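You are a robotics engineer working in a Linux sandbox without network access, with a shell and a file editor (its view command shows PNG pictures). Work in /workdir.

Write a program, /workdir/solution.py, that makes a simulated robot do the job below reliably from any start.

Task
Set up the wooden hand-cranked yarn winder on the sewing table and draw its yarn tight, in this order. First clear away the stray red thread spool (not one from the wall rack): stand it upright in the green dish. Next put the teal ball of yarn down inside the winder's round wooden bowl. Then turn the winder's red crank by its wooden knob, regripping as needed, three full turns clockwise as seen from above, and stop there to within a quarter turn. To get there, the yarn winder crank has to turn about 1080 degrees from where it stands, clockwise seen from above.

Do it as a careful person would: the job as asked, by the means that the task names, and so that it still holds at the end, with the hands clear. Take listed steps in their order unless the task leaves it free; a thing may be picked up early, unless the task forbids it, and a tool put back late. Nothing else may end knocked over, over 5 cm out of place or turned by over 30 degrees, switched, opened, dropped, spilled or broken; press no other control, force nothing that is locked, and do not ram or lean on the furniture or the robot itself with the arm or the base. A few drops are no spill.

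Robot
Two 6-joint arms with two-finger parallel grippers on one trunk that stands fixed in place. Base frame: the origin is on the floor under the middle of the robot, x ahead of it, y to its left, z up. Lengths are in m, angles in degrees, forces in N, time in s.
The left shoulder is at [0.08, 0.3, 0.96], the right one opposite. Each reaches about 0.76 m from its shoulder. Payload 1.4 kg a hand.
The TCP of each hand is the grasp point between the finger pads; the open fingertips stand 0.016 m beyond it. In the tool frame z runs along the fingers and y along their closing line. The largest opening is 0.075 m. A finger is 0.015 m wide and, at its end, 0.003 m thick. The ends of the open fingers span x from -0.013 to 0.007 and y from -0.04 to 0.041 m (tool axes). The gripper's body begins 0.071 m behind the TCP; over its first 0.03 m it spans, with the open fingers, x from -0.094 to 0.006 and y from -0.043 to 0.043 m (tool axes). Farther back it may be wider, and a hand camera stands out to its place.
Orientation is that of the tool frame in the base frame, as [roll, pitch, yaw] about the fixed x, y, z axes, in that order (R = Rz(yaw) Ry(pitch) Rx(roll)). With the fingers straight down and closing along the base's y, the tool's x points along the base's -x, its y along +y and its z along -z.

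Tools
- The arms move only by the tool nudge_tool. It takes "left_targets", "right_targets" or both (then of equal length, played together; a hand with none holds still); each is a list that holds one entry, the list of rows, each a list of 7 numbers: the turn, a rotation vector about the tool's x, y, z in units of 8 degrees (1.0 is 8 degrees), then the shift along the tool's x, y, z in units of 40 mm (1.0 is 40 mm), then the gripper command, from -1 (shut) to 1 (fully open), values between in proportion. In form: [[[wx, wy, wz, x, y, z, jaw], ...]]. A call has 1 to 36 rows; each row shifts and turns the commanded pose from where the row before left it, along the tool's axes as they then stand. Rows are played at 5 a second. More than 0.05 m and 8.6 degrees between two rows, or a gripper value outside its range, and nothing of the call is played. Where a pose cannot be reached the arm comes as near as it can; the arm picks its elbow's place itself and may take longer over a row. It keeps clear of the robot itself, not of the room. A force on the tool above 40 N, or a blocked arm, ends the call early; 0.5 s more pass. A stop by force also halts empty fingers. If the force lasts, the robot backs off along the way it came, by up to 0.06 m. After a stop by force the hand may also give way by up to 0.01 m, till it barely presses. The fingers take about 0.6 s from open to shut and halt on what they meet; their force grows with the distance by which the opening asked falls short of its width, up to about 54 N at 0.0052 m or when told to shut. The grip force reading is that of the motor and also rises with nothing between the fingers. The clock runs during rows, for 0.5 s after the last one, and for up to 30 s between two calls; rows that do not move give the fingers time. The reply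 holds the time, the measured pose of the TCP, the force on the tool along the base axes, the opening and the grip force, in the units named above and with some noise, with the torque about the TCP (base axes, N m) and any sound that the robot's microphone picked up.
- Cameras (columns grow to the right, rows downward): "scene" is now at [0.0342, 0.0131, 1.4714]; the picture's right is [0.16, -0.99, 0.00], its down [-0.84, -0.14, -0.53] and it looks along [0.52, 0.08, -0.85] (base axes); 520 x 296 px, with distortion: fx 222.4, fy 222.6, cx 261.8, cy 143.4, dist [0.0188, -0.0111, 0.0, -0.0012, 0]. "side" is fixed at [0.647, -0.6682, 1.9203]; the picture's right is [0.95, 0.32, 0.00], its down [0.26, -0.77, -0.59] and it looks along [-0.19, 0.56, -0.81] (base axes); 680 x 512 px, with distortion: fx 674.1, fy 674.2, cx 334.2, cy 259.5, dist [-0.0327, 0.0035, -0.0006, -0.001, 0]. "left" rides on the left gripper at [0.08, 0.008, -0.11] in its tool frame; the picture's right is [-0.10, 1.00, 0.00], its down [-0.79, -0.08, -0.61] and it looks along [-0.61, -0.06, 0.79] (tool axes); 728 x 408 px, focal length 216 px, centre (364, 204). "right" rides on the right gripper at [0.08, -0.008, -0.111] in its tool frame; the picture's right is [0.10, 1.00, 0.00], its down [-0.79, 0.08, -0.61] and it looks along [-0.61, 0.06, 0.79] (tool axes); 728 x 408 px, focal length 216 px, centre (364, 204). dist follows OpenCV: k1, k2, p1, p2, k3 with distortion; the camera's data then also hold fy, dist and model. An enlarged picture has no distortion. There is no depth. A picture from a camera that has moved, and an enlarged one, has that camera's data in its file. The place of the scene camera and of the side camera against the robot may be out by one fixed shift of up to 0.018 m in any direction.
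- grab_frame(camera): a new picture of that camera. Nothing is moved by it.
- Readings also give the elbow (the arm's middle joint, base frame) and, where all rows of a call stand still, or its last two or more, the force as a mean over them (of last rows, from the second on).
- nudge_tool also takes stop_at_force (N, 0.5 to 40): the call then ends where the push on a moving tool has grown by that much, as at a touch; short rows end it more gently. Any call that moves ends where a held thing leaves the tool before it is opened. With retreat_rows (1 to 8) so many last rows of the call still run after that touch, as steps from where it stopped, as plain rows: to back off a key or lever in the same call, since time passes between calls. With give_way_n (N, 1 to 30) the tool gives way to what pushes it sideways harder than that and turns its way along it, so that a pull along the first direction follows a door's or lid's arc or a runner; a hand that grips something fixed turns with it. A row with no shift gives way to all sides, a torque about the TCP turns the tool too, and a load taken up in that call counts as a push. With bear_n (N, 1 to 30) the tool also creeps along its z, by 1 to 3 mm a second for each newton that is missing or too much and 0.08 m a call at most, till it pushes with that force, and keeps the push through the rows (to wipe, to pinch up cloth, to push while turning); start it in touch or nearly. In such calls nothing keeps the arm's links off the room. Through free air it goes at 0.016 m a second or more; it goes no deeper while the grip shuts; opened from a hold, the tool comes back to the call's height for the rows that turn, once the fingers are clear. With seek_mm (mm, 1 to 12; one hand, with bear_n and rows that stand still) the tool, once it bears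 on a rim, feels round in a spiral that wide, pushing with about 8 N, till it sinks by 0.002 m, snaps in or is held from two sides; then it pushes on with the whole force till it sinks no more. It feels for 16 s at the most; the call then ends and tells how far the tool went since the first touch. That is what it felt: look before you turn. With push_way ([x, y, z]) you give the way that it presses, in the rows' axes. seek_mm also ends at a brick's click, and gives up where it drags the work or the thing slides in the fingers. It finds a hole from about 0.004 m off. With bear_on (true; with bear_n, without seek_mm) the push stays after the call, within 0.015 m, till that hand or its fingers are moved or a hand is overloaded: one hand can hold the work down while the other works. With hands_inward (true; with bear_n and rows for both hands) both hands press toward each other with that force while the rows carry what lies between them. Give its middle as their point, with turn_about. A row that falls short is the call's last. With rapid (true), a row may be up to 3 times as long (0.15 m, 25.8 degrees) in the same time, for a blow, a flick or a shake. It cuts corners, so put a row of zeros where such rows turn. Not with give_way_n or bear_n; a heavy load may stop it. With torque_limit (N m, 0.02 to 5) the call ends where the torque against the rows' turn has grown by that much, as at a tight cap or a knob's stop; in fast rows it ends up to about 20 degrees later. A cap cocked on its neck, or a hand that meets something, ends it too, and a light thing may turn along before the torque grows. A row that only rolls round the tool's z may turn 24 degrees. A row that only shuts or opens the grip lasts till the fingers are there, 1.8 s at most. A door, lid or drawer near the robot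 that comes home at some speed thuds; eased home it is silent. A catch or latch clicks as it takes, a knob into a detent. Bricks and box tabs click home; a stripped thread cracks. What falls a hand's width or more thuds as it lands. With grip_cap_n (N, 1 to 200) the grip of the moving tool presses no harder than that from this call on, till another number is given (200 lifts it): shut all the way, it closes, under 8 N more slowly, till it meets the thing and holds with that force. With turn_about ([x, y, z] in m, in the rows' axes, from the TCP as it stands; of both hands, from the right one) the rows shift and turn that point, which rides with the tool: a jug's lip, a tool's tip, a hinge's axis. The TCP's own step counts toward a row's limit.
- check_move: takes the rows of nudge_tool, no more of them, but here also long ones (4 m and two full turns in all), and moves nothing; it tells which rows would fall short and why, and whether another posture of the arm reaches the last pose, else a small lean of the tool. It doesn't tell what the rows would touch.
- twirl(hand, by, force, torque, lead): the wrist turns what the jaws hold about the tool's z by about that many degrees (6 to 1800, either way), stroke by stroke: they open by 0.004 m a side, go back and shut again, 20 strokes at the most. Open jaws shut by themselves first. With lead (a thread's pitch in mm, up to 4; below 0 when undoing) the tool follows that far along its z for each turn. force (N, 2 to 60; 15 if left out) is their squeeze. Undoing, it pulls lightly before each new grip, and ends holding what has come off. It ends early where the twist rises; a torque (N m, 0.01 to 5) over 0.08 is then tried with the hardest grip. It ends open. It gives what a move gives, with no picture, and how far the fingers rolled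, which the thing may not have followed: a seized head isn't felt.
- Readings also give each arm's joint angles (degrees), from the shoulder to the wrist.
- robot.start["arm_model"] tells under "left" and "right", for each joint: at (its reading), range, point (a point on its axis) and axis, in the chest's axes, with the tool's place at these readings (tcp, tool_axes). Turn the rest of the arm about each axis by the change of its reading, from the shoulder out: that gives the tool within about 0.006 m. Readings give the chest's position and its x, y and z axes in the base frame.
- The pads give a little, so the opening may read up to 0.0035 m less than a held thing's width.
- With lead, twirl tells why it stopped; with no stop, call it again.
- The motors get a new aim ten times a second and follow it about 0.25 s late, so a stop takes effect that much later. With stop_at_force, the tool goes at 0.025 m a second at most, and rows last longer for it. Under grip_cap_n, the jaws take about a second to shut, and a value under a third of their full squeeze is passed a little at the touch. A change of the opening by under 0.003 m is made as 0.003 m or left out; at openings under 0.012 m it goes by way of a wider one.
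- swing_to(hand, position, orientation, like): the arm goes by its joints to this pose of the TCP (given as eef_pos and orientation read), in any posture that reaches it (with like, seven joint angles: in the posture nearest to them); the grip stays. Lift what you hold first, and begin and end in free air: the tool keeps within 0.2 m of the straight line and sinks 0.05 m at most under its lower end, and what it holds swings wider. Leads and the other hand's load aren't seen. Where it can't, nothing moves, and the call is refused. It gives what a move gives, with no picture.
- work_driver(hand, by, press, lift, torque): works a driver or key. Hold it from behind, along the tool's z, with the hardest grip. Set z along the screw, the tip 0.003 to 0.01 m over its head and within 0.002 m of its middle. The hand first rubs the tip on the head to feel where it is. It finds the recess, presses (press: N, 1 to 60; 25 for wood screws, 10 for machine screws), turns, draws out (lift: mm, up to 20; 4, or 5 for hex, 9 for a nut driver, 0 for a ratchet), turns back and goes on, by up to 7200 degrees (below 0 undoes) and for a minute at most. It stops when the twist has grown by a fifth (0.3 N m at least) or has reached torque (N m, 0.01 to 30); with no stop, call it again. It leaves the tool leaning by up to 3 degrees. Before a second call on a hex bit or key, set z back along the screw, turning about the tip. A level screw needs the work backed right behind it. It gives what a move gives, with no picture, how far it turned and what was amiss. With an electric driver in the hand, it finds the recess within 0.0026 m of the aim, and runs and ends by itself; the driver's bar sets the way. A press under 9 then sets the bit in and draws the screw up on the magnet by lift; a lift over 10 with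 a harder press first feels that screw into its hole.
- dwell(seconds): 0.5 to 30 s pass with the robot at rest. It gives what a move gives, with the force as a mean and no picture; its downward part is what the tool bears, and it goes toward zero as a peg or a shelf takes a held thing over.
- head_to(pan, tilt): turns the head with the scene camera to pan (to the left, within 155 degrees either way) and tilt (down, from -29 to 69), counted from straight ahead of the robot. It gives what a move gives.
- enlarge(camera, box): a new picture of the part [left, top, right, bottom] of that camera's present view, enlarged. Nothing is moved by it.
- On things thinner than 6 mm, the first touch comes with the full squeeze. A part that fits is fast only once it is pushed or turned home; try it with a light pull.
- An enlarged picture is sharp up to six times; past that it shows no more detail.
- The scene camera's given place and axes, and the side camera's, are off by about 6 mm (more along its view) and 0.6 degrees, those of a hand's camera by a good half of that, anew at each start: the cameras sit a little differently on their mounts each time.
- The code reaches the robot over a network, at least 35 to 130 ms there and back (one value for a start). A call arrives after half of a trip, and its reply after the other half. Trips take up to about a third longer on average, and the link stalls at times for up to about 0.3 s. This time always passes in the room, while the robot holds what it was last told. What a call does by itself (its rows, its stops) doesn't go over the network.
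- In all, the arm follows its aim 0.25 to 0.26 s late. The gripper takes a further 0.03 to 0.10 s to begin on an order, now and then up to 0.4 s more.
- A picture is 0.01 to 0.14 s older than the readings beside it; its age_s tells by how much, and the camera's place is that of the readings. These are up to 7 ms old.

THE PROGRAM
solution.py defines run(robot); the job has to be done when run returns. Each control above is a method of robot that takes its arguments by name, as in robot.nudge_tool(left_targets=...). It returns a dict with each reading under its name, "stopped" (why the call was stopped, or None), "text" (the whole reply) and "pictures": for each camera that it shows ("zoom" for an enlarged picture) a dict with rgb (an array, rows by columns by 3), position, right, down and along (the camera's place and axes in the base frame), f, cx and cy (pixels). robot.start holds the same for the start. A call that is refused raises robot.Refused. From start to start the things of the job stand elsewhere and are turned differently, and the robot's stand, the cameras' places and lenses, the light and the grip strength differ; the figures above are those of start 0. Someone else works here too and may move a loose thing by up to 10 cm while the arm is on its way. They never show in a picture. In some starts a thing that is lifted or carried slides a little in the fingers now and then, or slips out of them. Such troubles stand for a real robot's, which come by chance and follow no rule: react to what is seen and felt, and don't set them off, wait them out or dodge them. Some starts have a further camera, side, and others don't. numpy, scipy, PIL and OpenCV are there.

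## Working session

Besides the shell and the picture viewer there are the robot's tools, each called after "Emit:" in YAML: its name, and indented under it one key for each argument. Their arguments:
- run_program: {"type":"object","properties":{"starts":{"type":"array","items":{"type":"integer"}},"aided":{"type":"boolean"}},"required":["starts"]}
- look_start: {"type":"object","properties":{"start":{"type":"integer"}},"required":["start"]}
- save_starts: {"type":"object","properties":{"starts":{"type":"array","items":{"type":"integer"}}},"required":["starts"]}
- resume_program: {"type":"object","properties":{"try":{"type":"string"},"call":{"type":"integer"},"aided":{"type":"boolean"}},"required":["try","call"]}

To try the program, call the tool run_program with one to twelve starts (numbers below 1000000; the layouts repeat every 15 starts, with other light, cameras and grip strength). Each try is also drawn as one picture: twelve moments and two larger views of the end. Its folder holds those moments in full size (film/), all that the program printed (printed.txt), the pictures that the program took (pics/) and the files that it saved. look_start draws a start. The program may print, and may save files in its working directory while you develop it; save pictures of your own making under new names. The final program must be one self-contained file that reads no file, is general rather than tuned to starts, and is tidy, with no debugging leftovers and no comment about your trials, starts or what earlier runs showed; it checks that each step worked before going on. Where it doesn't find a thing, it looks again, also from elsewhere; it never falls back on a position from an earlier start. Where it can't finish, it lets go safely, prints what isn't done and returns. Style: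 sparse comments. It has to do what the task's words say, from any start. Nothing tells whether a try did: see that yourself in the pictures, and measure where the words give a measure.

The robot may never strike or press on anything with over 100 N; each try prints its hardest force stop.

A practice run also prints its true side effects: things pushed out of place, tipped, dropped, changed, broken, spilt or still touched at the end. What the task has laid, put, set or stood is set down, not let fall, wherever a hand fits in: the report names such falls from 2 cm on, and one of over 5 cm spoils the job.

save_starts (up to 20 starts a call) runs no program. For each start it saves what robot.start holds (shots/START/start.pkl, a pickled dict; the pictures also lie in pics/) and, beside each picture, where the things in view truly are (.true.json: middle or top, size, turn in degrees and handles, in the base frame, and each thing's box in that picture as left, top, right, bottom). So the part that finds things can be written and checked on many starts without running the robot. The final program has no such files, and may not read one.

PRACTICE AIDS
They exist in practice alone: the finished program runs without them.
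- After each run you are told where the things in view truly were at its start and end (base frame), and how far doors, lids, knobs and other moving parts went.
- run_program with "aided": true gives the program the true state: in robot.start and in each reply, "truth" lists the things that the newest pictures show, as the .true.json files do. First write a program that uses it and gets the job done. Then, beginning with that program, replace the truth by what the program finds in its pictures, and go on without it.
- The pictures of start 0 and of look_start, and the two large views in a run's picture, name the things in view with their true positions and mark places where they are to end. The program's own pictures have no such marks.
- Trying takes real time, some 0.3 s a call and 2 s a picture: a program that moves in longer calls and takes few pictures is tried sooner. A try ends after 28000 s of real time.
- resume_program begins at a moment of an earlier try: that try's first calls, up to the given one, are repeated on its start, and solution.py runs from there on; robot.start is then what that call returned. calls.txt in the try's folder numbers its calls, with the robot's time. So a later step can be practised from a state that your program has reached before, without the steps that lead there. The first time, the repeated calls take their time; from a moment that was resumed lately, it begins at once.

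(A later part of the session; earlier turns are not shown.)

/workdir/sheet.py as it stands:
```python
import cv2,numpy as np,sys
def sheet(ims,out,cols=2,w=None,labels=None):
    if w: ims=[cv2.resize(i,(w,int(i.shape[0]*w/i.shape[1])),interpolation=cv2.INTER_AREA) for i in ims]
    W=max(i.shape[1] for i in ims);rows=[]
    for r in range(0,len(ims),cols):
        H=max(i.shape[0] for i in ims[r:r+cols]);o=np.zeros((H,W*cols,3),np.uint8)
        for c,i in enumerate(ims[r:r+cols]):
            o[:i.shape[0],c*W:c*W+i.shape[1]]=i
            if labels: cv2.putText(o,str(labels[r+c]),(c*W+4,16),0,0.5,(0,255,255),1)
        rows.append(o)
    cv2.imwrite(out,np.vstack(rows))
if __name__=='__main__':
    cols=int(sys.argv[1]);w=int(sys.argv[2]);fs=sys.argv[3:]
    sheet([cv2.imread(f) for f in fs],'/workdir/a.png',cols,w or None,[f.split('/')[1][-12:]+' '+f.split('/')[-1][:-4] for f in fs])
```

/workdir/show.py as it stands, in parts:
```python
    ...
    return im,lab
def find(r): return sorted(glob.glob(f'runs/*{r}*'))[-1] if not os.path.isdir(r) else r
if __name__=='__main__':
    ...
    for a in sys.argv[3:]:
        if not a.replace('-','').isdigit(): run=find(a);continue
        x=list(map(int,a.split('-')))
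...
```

Emit:
run_program:
  starts: [1,4,7,12,14,23]
  aided: true

```text
start 1: the program ran to its end; ended at 36 s after 41 calls; force stops 0; side effects: none; picture: runs/005_start1/film.png
truly, at the start (base frame, m): thread spool middle [0.63, -0.01, 0.839], turned 90.0 degrees; button dish middle [0.446, 0.231, 0.795], turned -81.0 degrees; leftover yarn middle [0.365, -0.073, 0.809], turned 18.0 degrees; yarn bowl top [0.63, 0.105, 0.798], turned -90.0 degrees; yarn winder crank middle [0.625, -0.105, 0.82], turned to 90.0 degrees (shut 0.0, open 360.0); label maker print key middle [0.558, 0.316, 0.822], slid to -0.0 (shut 0.0, open 0.002); label maker word key middle [0.558, 0.35, 0.822], slid to -0.0 (shut 0.0, open 0.002); label maker power key middle [0.558, 0.384, 0.822], slid to -0.0 (shut 0.0, open 0.002); label maker middle [0.61, 0.35, 0.8], turned -90.0 degrees; tape cover middle [0.653, 0.35, 0.822], turned to -0.0 degrees (shut 0.0, open 100.0); winder spindle middle [0.612, 0.525, 0.823], turned to 0.0 degrees (shut 0.0, open 360.0); bobbin winder start key middle [0.575, 0.584, 0.822], slid to -0.0 (shut 0.0, open 0.002); bobbin winder middle [0.6, 0.57, 0.806], turned -90.0 degrees; notions drawer middle [0.442, 0.03, 0.633], slid to 0.0 (shut 0.0, open 0.368); yarn winder platter middle [0.63, -0.015, 0.813], turned to 270.0 degrees (shut 0.0, open 360.0); thread spool middle [0.737, 0.492, 0.803], turned -64.0 degrees
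truly, at the end (base frame, m): thread spool middle [0.63, -0.01, 0.839], turned 90.0 degrees; button dish middle [0.446, 0.231, 0.795], turned -81.0 degrees; leftover yarn middle [0.365, -0.073, 0.809], turned 18.0 degrees; yarn bowl top [0.63, 0.105, 0.798], turned -90.0 degrees; yarn winder crank middle [0.625, -0.105, 0.82], turned to 90.0 degrees (shut 0.0, open 360.0); label maker power key middle [0.558, 0.384, 0.822], slid to -0.0 (shut 0.0, open 0.002); label maker word key middle [0.558, 0.35, 0.822], slid to -0.0 (shut 0.0, open 0.002); bobbin winder start key middle [0.575, 0.584, 0.822], slid to -0.0 (shut 0.0, open 0.002); label maker print key middle [0.558, 0.316, 0.822], slid to -0.0 (shut 0.0, open 0.002); winder spindle middle [0.612, 0.525, 0.823], turned to 0.0 degrees (shut 0.0, open 360.0); bobbin winder middle [0.6, 0.57, 0.806], turned -90.0 degrees; empty bobbin middle [0.54, 0.68, 0.786], turned 90.0 degrees; label maker middle [0.61, 0.35, 0.8], turned -90.0 degrees; empty bobbin middle [0.546, 0.715, 0.786], turned 90.0 degrees; tape cover middle [0.653, 0.35, 0.822], turned to -0.0 degrees (shut 0.0, open 100.0); empty bobbin middle [0.552, 0.75, 0.786], turned 90.0 degrees
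truly, parts that move: yarn winder crank turns from 0 (shut) to 360 (open) degrees: 90 at the start, 90 to 90 on the way, 90 at the end; label maker print key slides from 0 (shut) to 2 (open) mm: -0 at the start, -0 to -0 on the way, -0 at the end; label maker word key slides from 0 (shut) to 2 (open) mm: -0 at the start, -0 to -0 on the way, -0 at the end; label maker power key slides from 0 (shut) to 2 (open) mm: -0 at the start, -0 to -0 on the way, -0 at the end; tape cover turns from 0 (shut) to 100 (open) degrees: -0 at the start, -0 to -0 on the way, -0 at the end; winder spindle turns from 0 (shut) to 360 (open) degrees: 0 at the start, 0 to 0 on the way, 0 at the end; bobbin winder start key slides from 0 (shut) to 2 (open) mm: -0 at the start, -0 to -0 on the way, -0 at the end; notions drawer slides from 0 (shut) to 368 (open) mm: 0 at the start, 0 to 0 on the way, 0 at the end
 1.] [([0.63, -0.01, 0.839], 0)]
  fit#26 spool s=0.35 c=[ 0.2506 -0.207   0.803 ] d=[-9.3 -7.8 -0. ] ax=[0. 0. 1.] [([0.63, -0.01, 0.839], 0)]
  fit#26 spool s=0.51 c=[ 0.2553 -0.2074  0.7955] d=[-3.4  1.9 -0. ] ax=[ 0.99 -0.06 -0.15] [([0.63, -0.01, 0.839], 0)]
  fit#26 spool s=0.51 c=[ 0.2508 -0.2079  0.7955] d=[-7.9  1.4 -0. ] ax=[-0.93  0.29  0.2 ] [([0.63, -0.01, 0.839], 0)]
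  fit#27 spool s=0.22 c=[ 0.5843 -0.0871  0.843 ] d=[-16.7  -3.4   0. ] ax=[ 0. -0.  1.] [([0.63, -0.01, 0.839], 0)]
34 t=25.2 l n=19 at=[0.3134 0.4807 0.9598] off=[3.3 0.5 0.1] az=0 ti=10 rot=0.7 gap=0.0749 F=[3.2, 1.4, 0.5] 
35 t=29.9 r n=21 at=[ 0.3424 -0.0438  0.9922] off=[0.2 1.5 2.5] az=42 ti=15 rot=0.6 gap=0.0749 F=[-5.4, -6.3, -4.4] 
  fit#29 spool s=0.27 c=[ 0.4838 -0.2204  0.803 ] d=[ 8.7 22.1  0. ] ax=[ 0. -0.  1.] [([0.63, -0.01, 0.839], 0)]
  fit#30 spool s=0.08 c=[ 0.4535 -0.2217  0.803 ] d=[ 8.2 -9.4  0. ] ax=[-0.  0.  1.] [([0.63, -0.01, 0.839], 0)]
  fit#31 spool s=0.26 c=[0.2247 0.0173 0.803 ] d=[-5.3 20.2 -0. ] ax=[ 0. -0.  1.] [([0.63, -0.01, 0.839], 0)]
  fit#31 spool s=0.53 c=[0.2198 0.0203 0.7955] d=[-9.1 20.   0. ] ax=[ 0.99 -0.01 -0.1 ] [([0.63, -0.01, 0.839], 0)]
  fit#32 spool s=0.24 c=[ 0.4839 -0.2205  0.803 ] d=[ 4.7 -9.7  0. ] ax=[ 0. -0.  1.] [([0.63, -0.01, 0.839], 0)]
  fit#32 spool s=0.50 c=[ 0.4783 -0.2184  0.7955] d=[-6.7 -5.2 -0. ] ax=[-0.02  1.    0.07] [([0.63, -0.01, 0.839], 0)]
41 t=36.2 r n=21 at=[ 0.3118 -0.4815  0.9566] off=[ 1.7 -1.7 -3.1] az=0 ti=10 rot=0.6 gap=0.0749 F=[2.9, -1.9, 1.1] 
Traceback (most recent call last):
  File "solution.py", line 851, in run
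    try: _main(_Proxy(robot))
         ~~~~~^^^^^^^^^^^^^^^
  File "solution.py", line 857, in _main
    job.check()
    ~~~~~~~~~^^
  File "solution.py", line 611, in check
    self.scene.survey(DISC, DISH, BALL, SPOOL)
    ~~~~~~~~~~~~~~~~~^^^^^^^^^^^^^^^^^^^^^^^^^
  File "solution.py", line 533, in survey
    raise Trouble(f"cannot find the {missing[0].name}")
<run_path>.Trouble: cannot find the spool
Traceback (most recent call last):
  File "solution.py", line 851, in run
    try: _main(_Proxy(robot))
         ~~~~~^^^^^^^^^^^^^^^
  File "solution.py", line 857, in _main
    job.check()
    ~~~~~~~~~^^
  File "solution.py", line 611, in check
    self.scene.survey(DISC, DISH, BALL, SPOOL)
    ~~~~~~~~~~~~~~~~~^^^^^^^^^^^^^^^^^^^^^^^^^
  File "solution.py", line 533, in survey
    raise Trouble(f"cannot find the {missing[0].name}")
<run_path>.Trouble: cannot find the spool

start 4: the program ran to its end; ended at 9 s after 13 calls; force stops 0; side effects: none; picture: runs/005_start4/film.png
truly, at the start (base frame, m): thread spool middle [0.63, -0.01, 0.839], turned 90.0 degrees; button dish middle [0.288, 0.231, 0.795], turned 13.0 degrees; leftover yarn middle [0.41, 0.085, 0.809], turned -82.0 degrees; yarn bowl top [0.63, 0.105, 0.798], turned -90.0 degrees; yarn winder crank middle [0.625, -0.105, 0.82], turned to 90.0 degrees (shut 0.0, open 360.0); label maker print key middle [0.558, 0.316, 0.822], slid to -0.0 (shut 0.0, open 0.002); label maker word key middle [0.558, 0.35, 0.822], slid to -0.0 (shut 0.0, open 0.002); label maker power key middle [0.558, 0.384, 0.822], slid to -0.0 (shut 0.0, open 0.002); label maker middle [0.61, 0.35, 0.8], turned -90.0 degrees; tape cover middle [0.653, 0.35, 0.822], turned to -0.0 degrees (shut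 0.0, open 100.0); winder spindle middle [0.612, 0.525, 0.823], turned to 0.0 degrees (shut 0.0, open 360.0); bobbin winder start key middle [0.575, 0.584, 0.822], slid to -0.0 (shut 0.0, open 0.002); bobbin winder middle [0.6, 0.57, 0.806], turned -90.0 degrees; notions drawer middle [0.442, 0.03, 0.633], slid to 0.0 (shut 0.0, open 0.368); yarn winder platter middle [0.63, -0.015, 0.813], turned to 270.0 degrees (shut 0.0, open 360.0); thread spool middle [0.737, 0.492, 0.803], turned -64.0 degrees
truly, at the end (base frame, m): thread spool middle [0.63, -0.01, 0.839], turned 90.0 degrees; button dish middle [0.288, 0.231, 0.795], turned 13.0 degrees; leftover yarn middle [0.41, 0.085, 0.809], turned -82.0 degrees; yarn bowl top [0.63, 0.105, 0.798], turned -90.0 degrees; yarn winder crank middle [0.625, -0.105, 0.82], turned to 90.0 degrees (shut 0.0, open 360.0); label maker power key middle [0.558, 0.384, 0.822], slid to -0.0 (shut 0.0, open 0.002); label maker word key middle [0.558, 0.35, 0.822], slid to -0.0 (shut 0.0, open 0.002); bobbin winder start key middle [0.575, 0.584, 0.822], slid to -0.0 (shut 0.0, open 0.002); label maker print key middle [0.558, 0.316, 0.822], slid to -0.0 (shut 0.0, open 0.002); winder spindle middle [0.612, 0.525, 0.823], turned to 0.0 degrees (shut 0.0, open 360.0); bobbin winder middle [0.6, 0.57, 0.806], turned -90.0 degrees; empty bobbin middle [0.54, 0.68, 0.786], turned 90.0 degrees; label maker middle [0.61, 0.35, 0.8], turned -90.0 degrees; empty bobbin middle [0.546, 0.715, 0.786], turned 90.0 degrees; tape cover middle [0.653, 0.35, 0.822], turned to -0.0 degrees (shut 0.0, open 100.0); empty bobbin middle [0.552, 0.75, 0.786], turned 90.0 degrees
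truly, parts that move: yarn winder crank turns from 0 (shut) to 360 (open) degrees: 90 at the start, 90 to 90 on the way, 90 at the end; label maker print key slides from 0 (shut) to 2 (open) mm: -0 at the start, -0 to -0 on the way, -0 at the end; label maker word key slides from 0 (shut) to 2 (open) mm: -0 at the start, -0 to -0 on the way, -0 at the end; label maker power key slides from 0 (shut) to 2 (open) mm: -0 at the start, -0 to -0 on the way, -0 at the end; tape cover turns from 0 (shut) to 100 (open) degrees: -0 at the start, -0 to -0 on the way, -0 at the end; winder spindle turns from 0 (shut) to 360 (open) degrees: 0 at the start, 0 to 0 on the way, 0 at the end; bobbin winder start key slides from 0 (shut) to 2 (open) mm: -0 at the start, -0 to -0 on the way, -0 at the end; notions drawer slides from 0 (shut) to 368 (open) mm: 0 at the start, 0 to 0 on the way, 0 at the end
1 t=3.0 l n=12 at=[0.3111 0.4805 0.9581] off=[ 1.1  0.3 -2. ] az=0 ti=10 rot=0.8 gap=0.0749 F=[0.9, 0.4, -1.0] 
2 t=6.0 r n=12 at=[ 0.3101 -0.481   0.9572] off=[ 0.1 -1.2 -2.9] az=0 ti=10 rot=0.8 gap=0.0749 F=[3.6, -2.8, 1.8] 
  fit#3 crank s=1.00 c=[ 0.6288 -0.0817  0.82  ] d=[  4.9 -19.2  -0. ] ax=[ 0. -0.  1.] [([0.625, -0.105, 0.82], 90.0)]
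  fit#4 bowl s=0.88 c=[0.6305 0.1293 0.798 ] d=[-3.8  1.1 -0. ] ax=[-0. -0.  1.] [([0.63, 0.105, 0.798], None)]
  crank 180
  fit#5 dish s=1.00 c=[0.2858 0.2544 0.784 ] d=[ 5.4 -3.7  0. ] ax=[-0. -0.  1.] [([0.288, 0.231, 0.795], 0)]
  fit#6 ball s=1.00 c=[0.4095 0.1082 0.8085] d=[-0.8 -1.  -0. ] ax=[0. 0. 1.] [([0.41, 0.085, 0.809], 0)]
  fit#7 spool s=0.30 c=[ 0.4349 -0.2167  0.803 ] d=[-19.1   3.3  -0. ] ax=[-0.  0.  1.] [([0.63, -0.01, 0.839], 0)]
  fit#8 spool s=0.32 c=[ 0.2414 -0.218   0.803 ] d=[-11.9  -2.2  -0. ] ax=[-0.  0.  1.] [([0.63, -0.01, 0.839], 0)]
  fit#9 spool s=0.29 c=[ 0.3272 -0.2179  0.803 ] d=[-13.7   5.4  -0. ] ax=[-0. -0.  1.] [([0.63, -0.01, 0.839], 0)]
  fit#9 spool s=0.51 c=[ 0.3241 -0.2157  0.7955] d=[-20.1  10.2  -0. ] ax=[ 1.   -0.02 -0.07] [([0.63, -0.01, 0.839], 0)]
  fit#10 spool s=0.31 c=[ 0.4896 -0.2171  0.803 ] d=[-15.   -2.2  -0. ] ax=[ 0. -0.  1.] [([0.63, -0.01, 0.839], 0)]
  fit#10 spool s=0.55 c=[ 0.5123 -0.2158  0.7955] d=[2.5 1.6 0. ] ax=[-0.01  1.   -0.05] [([0.63, -0.01, 0.839], 0)]
  fit#10 spool s=0.56 c=[ 0.5123 -0.2143  0.7955] d=[2.5 3.1 0. ] ax=[-0.09  1.    0.01] [([0.63, -0.01, 0.839], 0)]
['stand the spool in the dish', 'put the ball in the bowl', 'turn the crank three turns']

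start 7: the program ran to its end; ended at 15 s after 24 calls; force stops 0; side effects: none; picture: runs/005_start7/film.png
truly, at the start (base frame, m): thread spool middle [0.63, -0.01, 0.839], turned 90.0 degrees; button dish middle [0.451, 0.187, 0.795], turned -125.0 degrees; leftover yarn middle [0.459, -0.065, 0.809], turned -141.0 degrees; yarn bowl top [0.63, 0.105, 0.798], turned -90.0 degrees; yarn winder crank middle [0.625, -0.105, 0.82], turned to 90.0 degrees (shut 0.0, open 360.0); label maker print key middle [0.558, 0.316, 0.822], slid to -0.0 (shut 0.0, open 0.002); label maker word key middle [0.558, 0.35, 0.822], slid to -0.0 (shut 0.0, open 0.002); label maker power key middle [0.558, 0.384, 0.822], slid to -0.0 (shut 0.0, open 0.002); label maker middle [0.61, 0.35, 0.8], turned -90.0 degrees; tape cover middle [0.653, 0.35, 0.822], turned to -0.0 degrees (shut 0.0, open 100.0); winder spindle middle [0.612, 0.525, 0.823], turned to 0.0 degrees (shut 0.0, open 360.0); bobbin winder start key middle [0.575, 0.584, 0.822], slid to -0.0 (shut 0.0, open 0.002); bobbin winder middle [0.6, 0.57, 0.806], turned -90.0 degrees; notions drawer middle [0.442, 0.03, 0.633], slid to 0.0 (shut 0.0, open 0.368); yarn winder platter middle [0.63, -0.015, 0.813], turned to 270.0 degrees (shut 0.0, open 360.0); thread spool middle [0.737, 0.492, 0.803], turned -64.0 degrees
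truly, at the end (base frame, m): thread spool middle [0.63, -0.01, 0.839], turned 90.0 degrees; button dish middle [0.451, 0.187, 0.795], turned -125.0 degrees; leftover yarn middle [0.459, -0.065, 0.809], turned -141.0 degrees; yarn bowl top [0.63, 0.105, 0.798], turned -90.0 degrees; yarn winder crank middle [0.625, -0.105, 0.82], turned to 90.0 degrees (shut 0.0, open 360.0); label maker power key middle [0.558, 0.384, 0.822], slid to -0.0 (shut 0.0, open 0.002); label maker word key middle [0.558, 0.35, 0.822], slid to -0.0 (shut 0.0, open 0.002); bobbin winder start key middle [0.575, 0.584, 0.822], slid to -0.0 (shut 0.0, open 0.002); label maker print key middle [0.558, 0.316, 0.822], slid to -0.0 (shut 0.0, open 0.002); winder spindle middle [0.612, 0.525, 0.823], turned to 0.0 degrees (shut 0.0, open 360.0); bobbin winder middle [0.6, 0.57, 0.806], turned -90.0 degrees; empty bobbin middle [0.54, 0.68, 0.786], turned 90.0 degrees; label maker middle [0.61, 0.35, 0.8], turned -90.0 degrees; empty bobbin middle [0.546, 0.715, 0.786], turned 90.0 degrees; tape cover middle [0.653, 0.35, 0.822], turned to -0.0 degrees (shut 0.0, open 100.0); empty bobbin middle [0.552, 0.75, 0.786], turned 90.0 degrees
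truly, parts that move: yarn winder crank turns from 0 (shut) to 360 (open) degrees: 90 at the start, 90 to 90 on the way, 90 at the end; label maker print key slides from 0 (shut) to 2 (open) mm: -0 at the start, -0 to -0 on the way, -0 at the end; label maker word key slides from 0 (shut) to 2 (open) mm: -0 at the start, -0 to -0 on the way, -0 at the end; label maker power key slides from 0 (shut) to 2 (open) mm: -0 at the start, -0 to -0 on the way, -0 at the end; tape cover turns from 0 (shut) to 100 (open) degrees: -0 at the start, -0 to -0 on the way, -0 at the end; winder spindle turns from 0 (shut) to 360 (open) degrees: 0 at the start, 0 to 0 on the way, 0 at the end; bobbin winder start key slides from 0 (shut) to 2 (open) mm: -0 at the start, -0 to -0 on the way, -0 at the end; notions drawer slides from 0 (shut) to 368 (open) mm: 0 at the start, 0 to 0 on the way, 0 at the end
1 t=3.0 l n=12 at=[0.3129 0.4803 0.9582] off=[ 2.8  0.5 -1.9] az=0 ti=10 rot=0.3 gap=0.0749 F=[3.9, 0.4, 0.6] 
2 t=6.0 r n=12 at=[ 0.3123 -0.4811  0.9575] off=[ 2.2 -0.9 -2.6] az=0 ti=10 rot=0.6 gap=0.0749 F=[4.6, -2.9, 0.5] 
  fit#3 crank s=0.98 c=[ 0.6318 -0.0978  0.82  ] d=[  6.1 -18.5  -0. ] ax=[ 0. -0.  1.] [([0.625, -0.105, 0.82], 90.0)]
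  fit#4 bowl s=0.87 c=[0.6357 0.1139 0.798 ] d=[-1.6  1.8  0. ] ax=[-0. -0.  1.] [([0.63, 0.105, 0.798], None)]
  crank 180
  fit#5 dish s=1.00 c=[0.4555 0.1978 0.784 ] d=[-1.1 -0.6  0. ] ax=[-0. -0.  1.] [([0.451, 0.187, 0.795], 0)]
  fit#6 ball s=0.97 c=[ 0.4607 -0.0565  0.8085] d=[-0.8  1.1  0. ] ax=[-0. -0.  1.] [([0.459, -0.065, 0.809], 0)]
  fit#7 spool s=0.27 c=[ 0.4329 -0.2316  0.803 ] d=[-22.3   3.2  -0. ] ax=[-0.  0.  1.] [([0.63, -0.01, 0.839], 0)]
  fit#8 spool s=0.36 c=[ 0.3256 -0.2303  0.803 ] d=[-12.2   2.5  -0. ] ax=[-0.  0.  1.] [([0.63, -0.01, 0.839], 0)]
  fit#8 spool s=0.53 c=[ 0.3261 -0.2289  0.7955] d=[-15.1   6.6  -0. ] ax=[0.97 0.07 0.23] [([0.63, -0.01, 0.839], 0)]
  fit#9 spool s=0.28 c=[ 0.2386 -0.2306  0.803 ] d=[-14.   -2.6  -0. ] ax=[-0.  0.  1.] [([0.63, -0.01, 0.839], 0)]
  fit#10 spool s=0.25 c=[ 0.588  -0.0763  0.843 ] d=[-15.9 -12.4  -0. ] ax=[0. 0. 1.] [([0.63, -0.01, 0.839], 0)]
  fit#13 spool s=0.26 c=[ 0.5119 -0.3371  0.803 ] d=[20.8  5.9  0. ] ax=[0. 0. 1.] [([0.63, -0.01, 0.839], 0)]
  fit#14 spool s=0.18 c=[ 0.4637 -0.2303  0.803 ] d=[14.2 -1.3  0. ] ax=[0. 0. 1.] [([0.63, -0.01, 0.839], 0)]
  fit#15 spool s=0.24 c=[ 0.3197 -0.23    0.803 ] d=[ 4.3 -7.9  0. ] ax=[ 0. -0.  1.] [([0.63, -0.01, 0.839], 0)]
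  fit#16 spool s=0.26 c=[ 0.5131 -0.2483  0.803 ] d=[24.2 12.4  0. ] ax=[0. 0. 1.] [([0.63, -0.01, 0.839], 0)]
  fit#19 spool s=0.39 c=[ 0.4543 -0.233   0.803 ] d=[-0.7 13.9  0. ] ax=[0. 0. 1.] [([0.63, -0.01, 0.839], 0)]
  fit#19 spool s=0.56 c=[ 0.4776 -0.2318  0.7955] d=[17.9 17.6 -0. ] ax=[ 1. -0.  0.] [([0.63, -0.01, 0.839], 0)]
  fit#19 spool s=0.50 c=[ 0.478  -0.2317  0.7955] d=[18.2 17.8 -0. ] ax=[1.   0.02 0.06] [([0.63, -0.01, 0.839], 0)]
['stand the spool in the dish', 'put the ball in the bowl', 'turn the crank three turns']

start 12: the program ran to its end; ended at 22 s after 31 calls; force stops 0; side effects: none; picture: runs/005_start12/film.png
truly, at the start (base frame, m): thread spool middle [0.68, 0.04, 0.839], turned 90.0 degrees; button dish middle [0.388, 0.137, 0.795], turned -95.0 degrees; leftover yarn middle [0.433, 0.016, 0.809], turned 173.0 degrees; yarn bowl top [0.68, 0.155, 0.798], turned -90.0 degrees; yarn winder crank middle [0.675, -0.055, 0.82], turned to 90.0 degrees (shut 0.0, open 360.0); label maker print key middle [0.608, 0.366, 0.822], slid to -0.0 (shut 0.0, open 0.002); label maker word key middle [0.608, 0.4, 0.822], slid to -0.0 (shut 0.0, open 0.002); label maker power key middle [0.608, 0.434, 0.822], slid to -0.0 (shut 0.0, open 0.002); label maker middle [0.66, 0.4, 0.8], turned -90.0 degrees; tape cover middle [0.703, 0.4, 0.822], turned to -0.0 degrees (shut 0.0, open 100.0); notions drawer middle [0.492, 0.08, 0.633], slid to 0.0 (shut 0.0, open 0.368); winder spindle middle [0.662, 0.575, 0.823], turned to 0.0 degrees (shut 0.0, open 360.0); yarn winder platter middle [0.68, 0.035, 0.813], turned to 270.0 degrees (shut 0.0, open 360.0); bobbin winder start key middle [0.625, 0.634, 0.822], slid to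 -0.0 (shut 0.0, open 0.002); bobbin winder middle [0.65, 0.62, 0.806], turned -90.0 degrees
truly, at the end (base frame, m): thread spool middle [0.68, 0.04, 0.839], turned 90.0 degrees; button dish middle [0.388, 0.137, 0.795], turned -95.0 degrees; leftover yarn middle [0.433, 0.016, 0.809], turned 173.0 degrees; yarn bowl top [0.68, 0.155, 0.798], turned -90.0 degrees; yarn winder crank middle [0.675, -0.055, 0.82], turned to 90.0 degrees (shut 0.0, open 360.0); yarn winder platter middle [0.68, 0.035, 0.813], turned to 270.0 degrees (shut 0.0, open 360.0); notions drawer middle [0.492, 0.08, 0.633], slid to 0.0 (shut 0.0, open 0.368); label maker print key middle [0.608, 0.366, 0.822], slid to -0.0 (shut 0.0, open 0.002); label maker word key middle [0.608, 0.4, 0.822], slid to -0.0 (shut 0.0, open 0.002); label maker power key middle [0.608, 0.434, 0.822], slid to -0.0 (shut 0.0, open 0.002); label maker middle [0.66, 0.4, 0.8], turned -90.0 degrees
truly, parts that move: yarn winder crank turns from 0 (shut) to 360 (open) degrees: 90 at the start, 90 to 90 on the way, 90 at the end; label maker print key slides from 0 (shut) to 2 (open) mm: -0 at the start, -0 to -0 on the way, -0 at the end; label maker word key slides from 0 (shut) to 2 (open) mm: -0 at the start, -0 to -0 on the way, -0 at the end; label maker power key slides from 0 (shut) to 2 (open) mm: -0 at the start, -0 to -0 on the way, -0 at the end; tape cover turns from 0 (shut) to 100 (open) degrees: -0 at the start, -0 to -0 on the way, -0 at the end; notions drawer slides from 0 (shut) to 368 (open) mm: 0 at the start, 0 to 0 on the way, 0 at the end; winder spindle turns from 0 (shut) to 360 (open) degrees: 0 at the start, 0 to 0 on the way, 0 at the end; yarn winder platter turns from 0 (shut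) to 360 (open) degrees: 270 at the start, 270 to 270 on the way, 270 at the end
 gap=0.075 F=[3.0, -1.2, 0.7] 
  fit#3 crank s=1.00 c=[ 0.6957 -0.0566  0.82  ] d=[ 11.3 -16.6  -0. ] ax=[ 0. -0.  1.] [([0.675, -0.055, 0.82], 90.0)]
  fit#4 bowl s=0.82 c=[0.6961 0.1557 0.798 ] d=[0.3 2.3 0. ] ax=[-0. -0.  1.] [([0.68, 0.155, 0.798], None)]
  crank 180
  fit#5 dish s=1.00 c=[0.4011 0.1372 0.784 ] d=[-2.  -0.1  0. ] ax=[-0. -0.  1.] [([0.388, 0.137, 0.795], 0)]
  fit#6 ball s=0.97 c=[0.4476 0.0151 0.8085] d=[-1.2  0.1  0. ] ax=[-0.  0.  1.] [([0.433, 0.016, 0.809], 0)]
  fit#7 spool s=0.18 c=[ 0.2627 -0.1346  0.803 ] d=[4.1 2.1 0. ] ax=[ 0. -0.  1.] [([0.68, 0.04, 0.839], 0)]
  fit#8 spool s=0.23 c=[0.2438 0.2602 0.803 ] d=[-9.2 -6.8 -0. ] ax=[-0. -0.  1.] [([0.68, 0.04, 0.839], 0)]
  fit#9 spool s=0.32 c=[0.2519 0.3521 0.803 ] d=[ -1.3 -14.9   0. ] ax=[0. 0. 1.] [([0.68, 0.04, 0.839], 0)]
  fit#10 spool s=0.33 c=[ 0.5508 -0.1943  0.803 ] d=[20.5  2.7 -0. ] ax=[-0. -0.  1.] [([0.68, 0.04, 0.839], 0)]
  fit#13 spool s=0.22 c=[ 0.2458 -0.1405  0.803 ] d=[-12.9 -16.    0. ] ax=[0. 0. 1.] [([0.68, 0.04, 0.839], 0)]
  fit#14 spool s=0.23 c=[ 0.5468 -0.328   0.803 ] d=[19.9  5.2  0. ] ax=[-0.  0.  1.] [([0.68, 0.04, 0.839], 0)]
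  fit#15 spool s=0.20 c=[ 0.4562 -0.1962  0.803 ] d=[-19.3  -1.1   0. ] ax=[-0. -0.  1.] [([0.68, 0.04, 0.839], 0)]
  fit#16 spool s=0.32 c=[0.2327 0.2691 0.803 ] d=[-6.5 14.8  0. ] ax=[0. 0. 1.] [([0.68, 0.04, 0.839], 0)]
  fit#19 spool s=0.20 c=[0.2642 0.3035 0.803 ] d=[ 7.7 12.   0. ] ax=[-0. -0.  1.] [([0.68, 0.04, 0.839], 0)]
  fit#20 spool s=0.19 c=[0.2286 0.2191 0.803 ] d=[-3.  -3.8 -0. ] ax=[ 0. -0.  1.] [([0.68, 0.04, 0.839], 0)]
  fit#21 spool s=0.15 c=[ 0.2295 -0.1386  0.803 ] d=[-15.8  -2.   -0. ] ax=[-0.  0.  1.] [([0.68, 0.04, 0.839], 0)]
  fit#22 spool s=0.27 c=[ 0.5039 -0.1894  0.803 ] d=[-16.2  10.1  -0. ] ax=[-0.  0.  1.] [([0.68, 0.04, 0.839], 0)]
28 t=21.1 l n=19 at=[0.3902 0.1144 0.9918] off=[-1.2  0.4  1.8] az=-29 ti=15 rot=0.3 gap=0.075 F=[-3.8, 1.9, -1.8] 
  fit#24 spool s=0.42 c=[ 0.4066 -0.1694  0.803 ] d=[19.5 11.6 -0. ] ax=[0. 0. 1.] [([0.68, 0.04, 0.839], 0)]
  fit#25 spool s=0.42 c=[ 0.2864 -0.1914  0.803 ] d=[20.3 -8.7  0. ] ax=[-0. -0.  1.] [([0.68, 0.04, 0.839], 0)]
  fit#25 spool s=0.57 c=[ 0.2689 -0.2074  0.7955] d=[  3.7 -15.    0. ] ax=[ 0.97 -0.19 -0.17] [([0.68, 0.04, 0.839], 0)]
  fit#25 spool s=0.50 c=[ 0.2672 -0.1951  0.7955] d=[ 2.  -2.6 -0. ] ax=[0.01 1.   0.05] [([0.68, 0.04, 0.839], 0)]
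['stand the spool in the dish', 'put the ball in the bowl', 'turn the crank three turns']

start 14: the program ran to its end; ended at 11 s after 19 calls; force stops 0; side effects: none; picture: runs/005_start14/film.png
truly, at the start (base frame, m): thread spool middle [0.68, -0.06, 0.839], turned 90.0 degrees; button dish middle [0.335, 0.152, 0.795], turned -122.0 degrees; leftover yarn middle [0.473, 0.109, 0.809], turned -88.0 degrees; yarn bowl top [0.68, 0.055, 0.798], turned -90.0 degrees; yarn winder crank middle [0.675, -0.155, 0.82], turned to 90.0 degrees (shut 0.0, open 360.0); label maker word key middle [0.608, 0.3, 0.822], slid to -0.0 (shut 0.0, open 0.002); label maker print key middle [0.608, 0.266, 0.822], slid to -0.0 (shut 0.0, open 0.002); label maker power key middle [0.608, 0.334, 0.822], slid to -0.0 (shut 0.0, open 0.002); label maker middle [0.66, 0.3, 0.8], turned -90.0 degrees; tape cover middle [0.703, 0.3, 0.822], turned to -0.0 degrees (shut 0.0, open 100.0); winder spindle middle [0.662, 0.475, 0.823], turned to 0.0 degrees (shut 0.0, open 360.0); bobbin winder start key middle [0.625, 0.534, 0.822], slid to -0.0 (shut 0.0, open 0.002); bobbin winder middle [0.65, 0.52, 0.806], turned -90.0 degrees; yarn winder platter middle [0.68, -0.065, 0.813], turned to 270.0 degrees (shut 0.0, open 360.0); notions drawer middle [0.492, -0.02, 0.633], slid to 0.0 (shut 0.0, open 0.368); empty bobbin middle [0.59, 0.63, 0.786], turned 90.0 degrees
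truly, at the end (base frame, m): thread spool middle [0.68, -0.06, 0.839], turned 90.0 degrees; button dish middle [0.335, 0.152, 0.795], turned -122.0 degrees; leftover yarn middle [0.473, 0.109, 0.809], turned -88.0 degrees; yarn bowl top [0.68, 0.055, 0.798], turned -90.0 degrees; yarn winder crank middle [0.675, -0.155, 0.82], turned to 90.0 degrees (shut 0.0, open 360.0); bobbin winder start key middle [0.625, 0.534, 0.822], slid to -0.0 (shut 0.0, open 0.002); label maker power key middle [0.608, 0.334, 0.822], slid to -0.0 (shut 0.0, open 0.002); empty bobbin middle [0.59, 0.63, 0.786], turned 90.0 degrees; label maker word key middle [0.608, 0.3, 0.822], slid to -0.0 (shut 0.0, open 0.002); bobbin winder middle [0.65, 0.52, 0.806], turned -90.0 degrees; winder spindle middle [0.662, 0.475, 0.823], turned to 0.0 degrees (shut 0.0, open 360.0); empty bobbin middle [0.596, 0.665, 0.786], turned 90.0 degrees; label maker print key middle [0.608, 0.266, 0.822], slid to -0.0 (shut 0.0, open 0.002); empty bobbin middle [0.602, 0.7, 0.786], turned 90.0 degrees; label maker middle [0.66, 0.3, 0.8], turned -90.0 degrees; sewing machine stitch dial middle [0.687, 0.7, 0.98], turned to 0.0 degrees (shut 0.0, open 160.0)
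truly, parts that move: yarn winder crank turns from 0 (shut) to 360 (open) degrees: 90 at the start, 90 to 90 on the way, 90 at the end; label maker word key slides from 0 (shut) to 2 (open) mm: -0 at the start, -0 to -0 on the way, -0 at the end; label maker print key slides from 0 (shut) to 2 (open) mm: -0 at the start, -0 to -0 on the way, -0 at the end; label maker power key slides from 0 (shut) to 2 (open) mm: -0 at the start, -0 to -0 on the way, -0 at the end; tape cover turns from 0 (shut) to 100 (open) degrees: -0 at the start, -0 to -0 on the way, -0 at the end; winder spindle turns from 0 (shut) to 360 (open) degrees: 0 at the start, 0 to 0 on the way, 0 at the end; bobbin winder start key slides from 0 (shut) to 2 (open) mm: -0 at the start, -0 to -0 on the way, -0 at the end; yarn winder platter turns from 0 (shut) to 360 (open) degrees: 270 at the start, 270 to 270 on the way, 270 at the end
1 t=3.0 l n=12 at=[0.3118 0.481  0.9573] off=[ 1.9  1.2 -2.6] az=0 ti=10 rot=0.7 gap=0.0749 F=[0.8, -0.3, 0.1] 
2 t=6.0 r n=12 at=[ 0.3088 -0.4814  0.9546] off=[-1.1 -1.2 -5.3] az=0 ti=10 rot=0.9 gap=0.0749 F=[2.0, -0.2, -2.3] 
  fit#3 crank s=1.00 c=[ 0.6882 -0.1757  0.82  ] d=[  9.2 -20.3   0. ] ax=[-0.  0.  1.] [([0.675, -0.155, 0.82], 90.0)]
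  fit#4 bowl s=0.87 c=[0.6867 0.0391 0.798 ] d=[-1.5  4.8  0. ] ax=[-0.  0.  1.] [([0.68, 0.055, 0.798], None)]
  crank 176
  fit#5 dish s=1.00 c=[0.335  0.1382 0.784 ] d=[ 3.2 -3.1  0. ] ax=[-0. -0.  1.] [([0.335, 0.152, 0.795], 0)]
  fit#6 ball s=1.00 c=[0.4766 0.0946 0.8085] d=[ 0.2 -0.1  0. ] ax=[-0. -0.  1.] [([0.473, 0.109, 0.809], 0)]
  fit#7 spool s=0.21 c=[ 0.5135 -0.3135  0.803 ] d=[16.7 -0.8  0. ] ax=[ 0. -0.  1.] [([0.68, -0.06, 0.839], 0)]
  fit#8 spool s=0.35 c=[0.2262 0.2053 0.803 ] d=[-18.  -13.2  -0. ] ax=[-0. -0.  1.] [([0.68, -0.06, 0.839], 0)]
  fit#9 spool s=0.24 c=[0.2551 0.1706 0.803 ] d=[10.9 -8.5  0. ] ax=[-0.  0.  1.] [([0.68, -0.06, 0.839], 0)]
  fit#10 spool s=0.26 c=[0.2359 0.318  0.803 ] d=[-9.6 14.2  0. ] ax=[-0.  0.  1.] [([0.68, -0.06, 0.839], 0)]
  fit#13 spool s=0.17 c=[ 0.5121 -0.3047  0.803 ] d=[-11.    7.7   0. ] ax=[0. 0. 1.] [([0.68, -0.06, 0.839], 0)]
  fit#14 spool s=0.25 c=[0.2321 0.2112 0.803 ] d=[-11.4 -21.   -0. ] ax=[0. 0. 1.] [([0.68, -0.06, 0.839], 0)]
  fit#15 spool s=0.95 c=[ 0.6949 -0.0827  0.839 ] d=[10.7 -2.2  0. ] ax=[0. 0. 1.] [([0.68, -0.06, 0.839], 0)]
  fit#15 spool s=0.51 c=[ 0.6917 -0.0745  0.8315] d=[-0.2  7.4 -0. ] ax=[-0.27  0.88  0.39] [([0.68, -0.06, 0.839], 0)]
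['stand the spool in the dish', 'put the ball in the bowl', 'turn the crank three turns']

start 23: the program ran to its end; ended at 14 s after 20 calls; force stops 0; side effects: none; picture: runs/005_start23/film.png
truly, at the start (base frame, m): thread spool middle [0.63, -0.01, 0.839], turned 90.0 degrees; button dish middle [0.351, 0.209, 0.795], turned 82.0 degrees; leftover yarn middle [0.353, 0.051, 0.809], turned 42.0 degrees; yarn bowl top [0.63, 0.105, 0.798], turned -90.0 degrees; yarn winder crank middle [0.625, -0.105, 0.82], turned to 90.0 degrees (shut 0.0, open 360.0); label maker print key middle [0.558, 0.316, 0.822], slid to -0.0 (shut 0.0, open 0.002); label maker word key middle [0.558, 0.35, 0.822], slid to -0.0 (shut 0.0, open 0.002); label maker middle [0.61, 0.35, 0.8], turned -90.0 degrees; tape cover middle [0.653, 0.35, 0.822], turned to -0.0 degrees (shut 0.0, open 100.0); winder spindle middle [0.612, 0.525, 0.823], turned to 0.0 degrees (shut 0.0, open 360.0); bobbin winder start key middle [0.575, 0.584, 0.822], slid to -0.0 (shut 0.0, open 0.002); bobbin winder middle [0.6, 0.57, 0.806], turned -90.0 degrees; notions drawer middle [0.442, 0.03, 0.633], slid to 0.0 (shut 0.0, open 0.368); yarn winder platter middle [0.63, -0.015, 0.813], turned to 270.0 degrees (shut 0.0, open 360.0); thread spool middle [0.737, 0.492, 0.803], turned -64.0 degrees; empty bobbin middle [0.54, 0.68, 0.786], turned 90.0 degrees
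truly, at the end (base frame, m): thread spool middle [0.63, -0.01, 0.839], turned 90.0 degrees; button dish middle [0.351, 0.209, 0.795], turned 82.0 degrees; leftover yarn middle [0.353, 0.051, 0.809], turned 42.0 degrees; yarn bowl top [0.63, 0.105, 0.798], turned -90.0 degrees; yarn winder crank middle [0.625, -0.105, 0.82], turned to 90.0 degrees (shut 0.0, open 360.0); label maker power key middle [0.558, 0.384, 0.822], slid to -0.0 (shut 0.0, open 0.002); label maker word key middle [0.558, 0.35, 0.822], slid to -0.0 (shut 0.0, open 0.002); bobbin winder start key middle [0.575, 0.584, 0.822], slid to -0.0 (shut 0.0, open 0.002); label maker print key middle [0.558, 0.316, 0.822], slid to -0.0 (shut 0.0, open 0.002); winder spindle middle [0.612, 0.525, 0.823], turned to 0.0 degrees (shut 0.0, open 360.0); bobbin winder middle [0.6, 0.57, 0.806], turned -90.0 degrees; empty bobbin middle [0.54, 0.68, 0.786], turned 90.0 degrees; label maker middle [0.61, 0.35, 0.8], turned -90.0 degrees; empty bobbin middle [0.546, 0.715, 0.786], turned 90.0 degrees; tape cover middle [0.653, 0.35, 0.822], turned to -0.0 degrees (shut 0.0, open 100.0); empty bobbin middle [0.552, 0.75, 0.786], turned 90.0 degrees
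truly, parts that move: yarn winder crank turns from 0 (shut) to 360 (open) degrees: 90 at the start, 90 to 90 on the way, 90 at the end; label maker print key slides from 0 (shut) to 2 (open) mm: -0 at the start, -0 to -0 on the way, -0 at the end; label maker word key slides from 0 (shut) to 2 (open) mm: -0 at the start, -0 to -0 on the way, -0 at the end; tape cover turns from 0 (shut) to 100 (open) degrees: -0 at the start, -0 to -0 on the way, -0 at the end; winder spindle turns from 0 (shut) to 360 (open) degrees: 0 at the start, 0 to 0 on the way, 0 at the end; bobbin winder start key slides from 0 (shut) to 2 (open) mm: -0 at the start, -0 to -0 on the way, -0 at the end; notions drawer slides from 0 (shut) to 368 (open) mm: 0 at the start, 0 to 0 on the way, 0 at the end; yarn winder platter turns from 0 (shut) to 360 (open) degrees: 270 at the start, 270 to 270 on the way, 270 at the end
1 t=3.1 l n=12 at=[0.3112 0.4818 0.9573] off=[ 1.1  1.8 -2.6] az=0 ti=10 rot=0.4 gap=0.075 F=[1.9, 1.4, 0.4] 
2 t=6.1 r n=12 at=[ 0.3115 -0.4811  0.9572] off=[ 1.4 -1.1 -2.7] az=0 ti=10 rot=0.6 gap=0.075 F=[2.8, -1.7, 0.9] 
  fit#3 crank s=1.00 c=[ 0.6247 -0.0923  0.82  ] d=[  7.5 -17.7  -0. ] ax=[ 0. -0.  1.] [([0.625, -0.105, 0.82], 90.0)]
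  fit#4 bowl s=0.87 c=[0.6216 0.1168 0.798 ] d=[ 2.4 -0.8 -0. ] ax=[0. 0. 1.] [([0.63, 0.105, 0.798], None)]
  crank 180
  fit#5 dish s=1.00 c=[0.3435 0.2169 0.784 ] d=[ 1.  -4.5 -0. ] ax=[0. 0. 1.] [([0.351, 0.209, 0.795], 0)]
  fit#6 ball s=0.80 c=[0.3479 0.0612 0.8085] d=[ 1.3  0.1 -0. ] ax=[0. 0. 1.] [([0.353, 0.051, 0.809], 0)]
  fit#7 spool s=0.22 c=[ 0.4334 -0.2297  0.803 ] d=[-19.8   2.9   0. ] ax=[ 0. -0.  1.] [([0.63, -0.01, 0.839], 0)]
  fit#8 spool s=0.28 c=[ 0.2389 -0.2314  0.803 ] d=[-12.3  -3.5  -0. ] ax=[-0.  0.  1.] [([0.63, -0.01, 0.839], 0)]
  fit#9 spool s=0.33 c=[ 0.4866 -0.2295  0.803 ] d=[-16.9  -3.4   0. ] ax=[ 0. -0.  1.] [([0.63, -0.01, 0.839], 0)]
  fit#10 spool s=0.33 c=[ 0.3235 -0.2309  0.803 ] d=[-13.2   7.   -0. ] ax=[-0. -0.  1.] [([0.63, -0.01, 0.839], 0)]
  fit#13 spool s=0.13 c=[ 0.4708 -0.2334  0.803 ] d=[13.  -2.5  0. ] ax=[-0. -0.  1.] [([0.63, -0.01, 0.839], 0)]
  fit#14 spool s=0.22 c=[ 0.3201 -0.2234  0.803 ] d=[2.  5.7 0. ] ax=[0. 0. 1.] [([0.63, -0.01, 0.839], 0)]
  fit#15 spool s=0.24 c=[ 0.5209 -0.252   0.803 ] d=[24.4 16.1  0. ] ax=[-0. -0.  1.] [([0.63, -0.01, 0.839], 0)]
  fit#16 spool s=0.95 c=[ 0.6284 -0.001   0.839 ] d=[10.9 -1.9  0. ] ax=[-0.  0.  1.] [([0.63, -0.01, 0.839], 0)]
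  fit#16 spool s=0.51 c=[0.6255 0.0072 0.8315] d=[1.  6.8 0. ] ax=[-0.35  0.82  0.45] [([0.63, -0.01, 0.839], 0)]
['stand the spool in the dish', 'put the ball in the bowl', 'turn the crank three turns']
```

```bash
cd /workdir && python3 show.py 3 520 005_start1 2 005_start4 2 005_start7 2 005_start12 2 005_start14 2 005_start23 2
```

```text
Traceback (most recent call last):
  File "/workdir/show.py", line 22, in <module>
    sheet(ims,'a.png',cols,w,labs)
    ~~~~~^^^^^^^^^^^^^^^^^^^^^^^^^
  File "/workdir/sheet.py", line 4, in sheet
    W=max(i.shape[1] for i in ims);rows=[]
ValueError: max() iterable argument is empty
```

View /workdir/a.png

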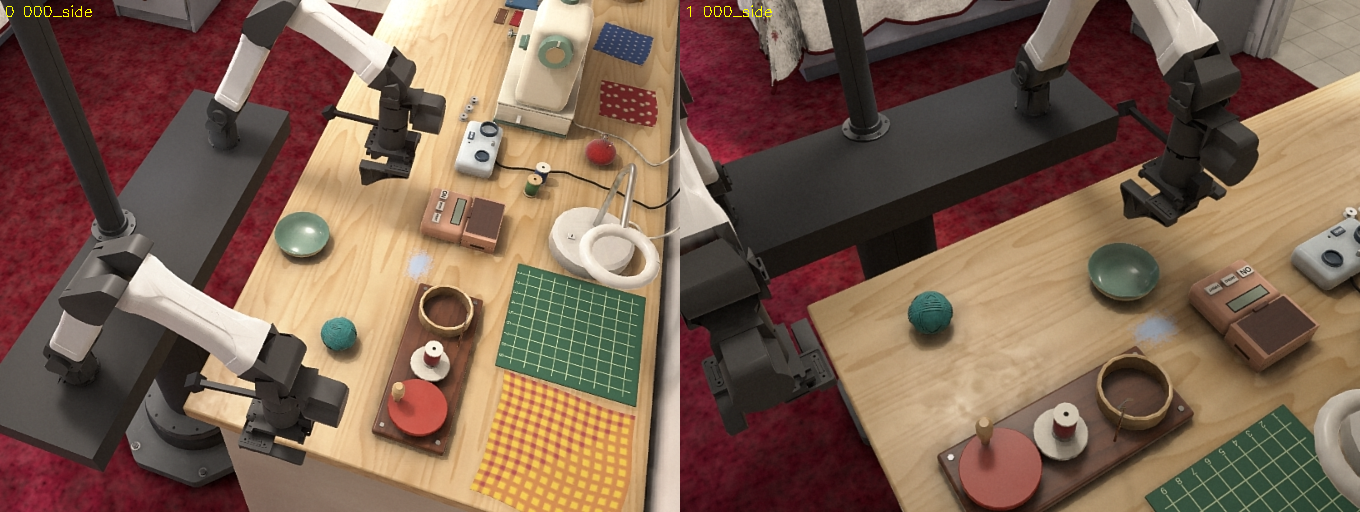

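```bash
cd /workdir && ls runs/005_start1 runs/005_start1/pics | head -30; sed -i "s/if not a.replace('-','').isdigit(): run=find(a);continue/if not a.replace('-','').isdigit(): run=find(a);continue/; s#glob.glob(f'runs/\*{r}\*')#glob.glob(f'runs/*{r}')#" show.py; python3 show.py 3 520 005_start1 2 005_start4 2 005_start7 2 005_start12 2 005_start14 2 005_start23 2
```

```text
runs/005_start1:
calls.txt
film
film.png
log.pkl
pics
printed.txt
solution.py

runs/005_start1/pics:
000_left.json
000_left.png
000_right.json
000_right.png
000_scene.json
000_scene.png
000_side.json
000_side.png
005_scene.json
005_scene.png
006_zoom.json
006_zoom.png
007_zoom.json
007_zoom.png
008_zoom.json
008_zoom.png
009_zoom.json
009_zoom.png
010_zoom.json
010_zoom.pngTraceback (most recent call last):
  File "/workdir/show.py", line 22, in <module>
    sheet(ims,'a.png',cols,w,labs)
    ~~~~~^^^^^^^^^^^^^^^^^^^^^^^^^
  File "/workdir/sheet.py", line 4, in sheet
    W=max(i.shape[1] for i in ims);rows=[]
ValueError: max() iterable argument is empty
```

```bash
cd /workdir && head -12 runs/005_start1/calls.txt; ls runs/005_start1/pics | grep png | tr '\n' ' '; ls runs/003_start0/pics | grep png | tr '\n' ' '
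```

```text
1 3.0 s nudge_tool
2 6.0 s nudge_tool
3 7.2 s head_to
4 7.2 s grab_frame
5 7.3 s enlarge
6 7.4 s enlarge
7 7.7 s enlarge
8 7.8 s enlarge
9 7.9 s enlarge
10 8.0 s enlarge
11 8.4 s enlarge
12 8.7 s enlarge
000_left.png 000_right.png 000_scene.png 000_side.png 005_scene.png 006_zoom.png 007_zoom.png 008_zoom.png 009_zoom.png 010_zoom.png 011_zoom.png 012_zoom.png 013_zoom.png 014_zoom.png 016_scene.png 017_zoom.png 018_zoom.png 019_zoom.png 020_zoom.png 021_zoom.png 023_scene.png 024_zoom.png 025_zoom.png 026_zoom.png 027_zoom.png 028_zoom.png 031_zoom.png 032_zoom.png 033_zoom.png 034_zoom.png 035_zoom.png 039_zoom.png 040_zoom.png 041_zoom.png 043_zoom.png 044_zoom.png 000_left.png 000_right.png 000_scene.png 000_side.png 001_zoom.png 002_zoom.png 003_zoom.png 004_zoom.png 005_zoom.png 006_zoom.png 007_zoom.png 008_zoom.png 009_zoom.png 010_zoom.png 016_right.png 022_right.png 023_zoom.png 025_right.png 026_zoom.png 027_zoom.png 031_zoom.png 033_right.png 034_zoom.png 038_right.png 041_right.png 047_right.png 048_zoom.png 050_zoom.png 053_zoom.png 055_zoom.png 057_zoom.png 059_zoom.png 061_zoom.png 062_right.png 065_right.png 067_right.png 068_zoom.png 076_left.png 082_left.png 087_left.png 088_zoom.png 092_left.png 094_left.png 098_left.png 103_left.png 104_zoom.png 105_zoom.png 109_left.png 111_zoom.png 113_zoom.png 115_zoom.png 118_zoom.png 120_zoom.png 122_zoom.png 124_left.png 127_left.png 134_right.png 140_right.png 141_zoom.png 144_right.png 145_zoom.png 146_zoom.png 150_zoom.png 152_right.png 154_right.png 156_right.png 159_right.png 161_right.png 163_right.png 165_right.png 168_right.png 170_right.png 172_right.png 174_right.png 176_right.png 180_right.png 
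```

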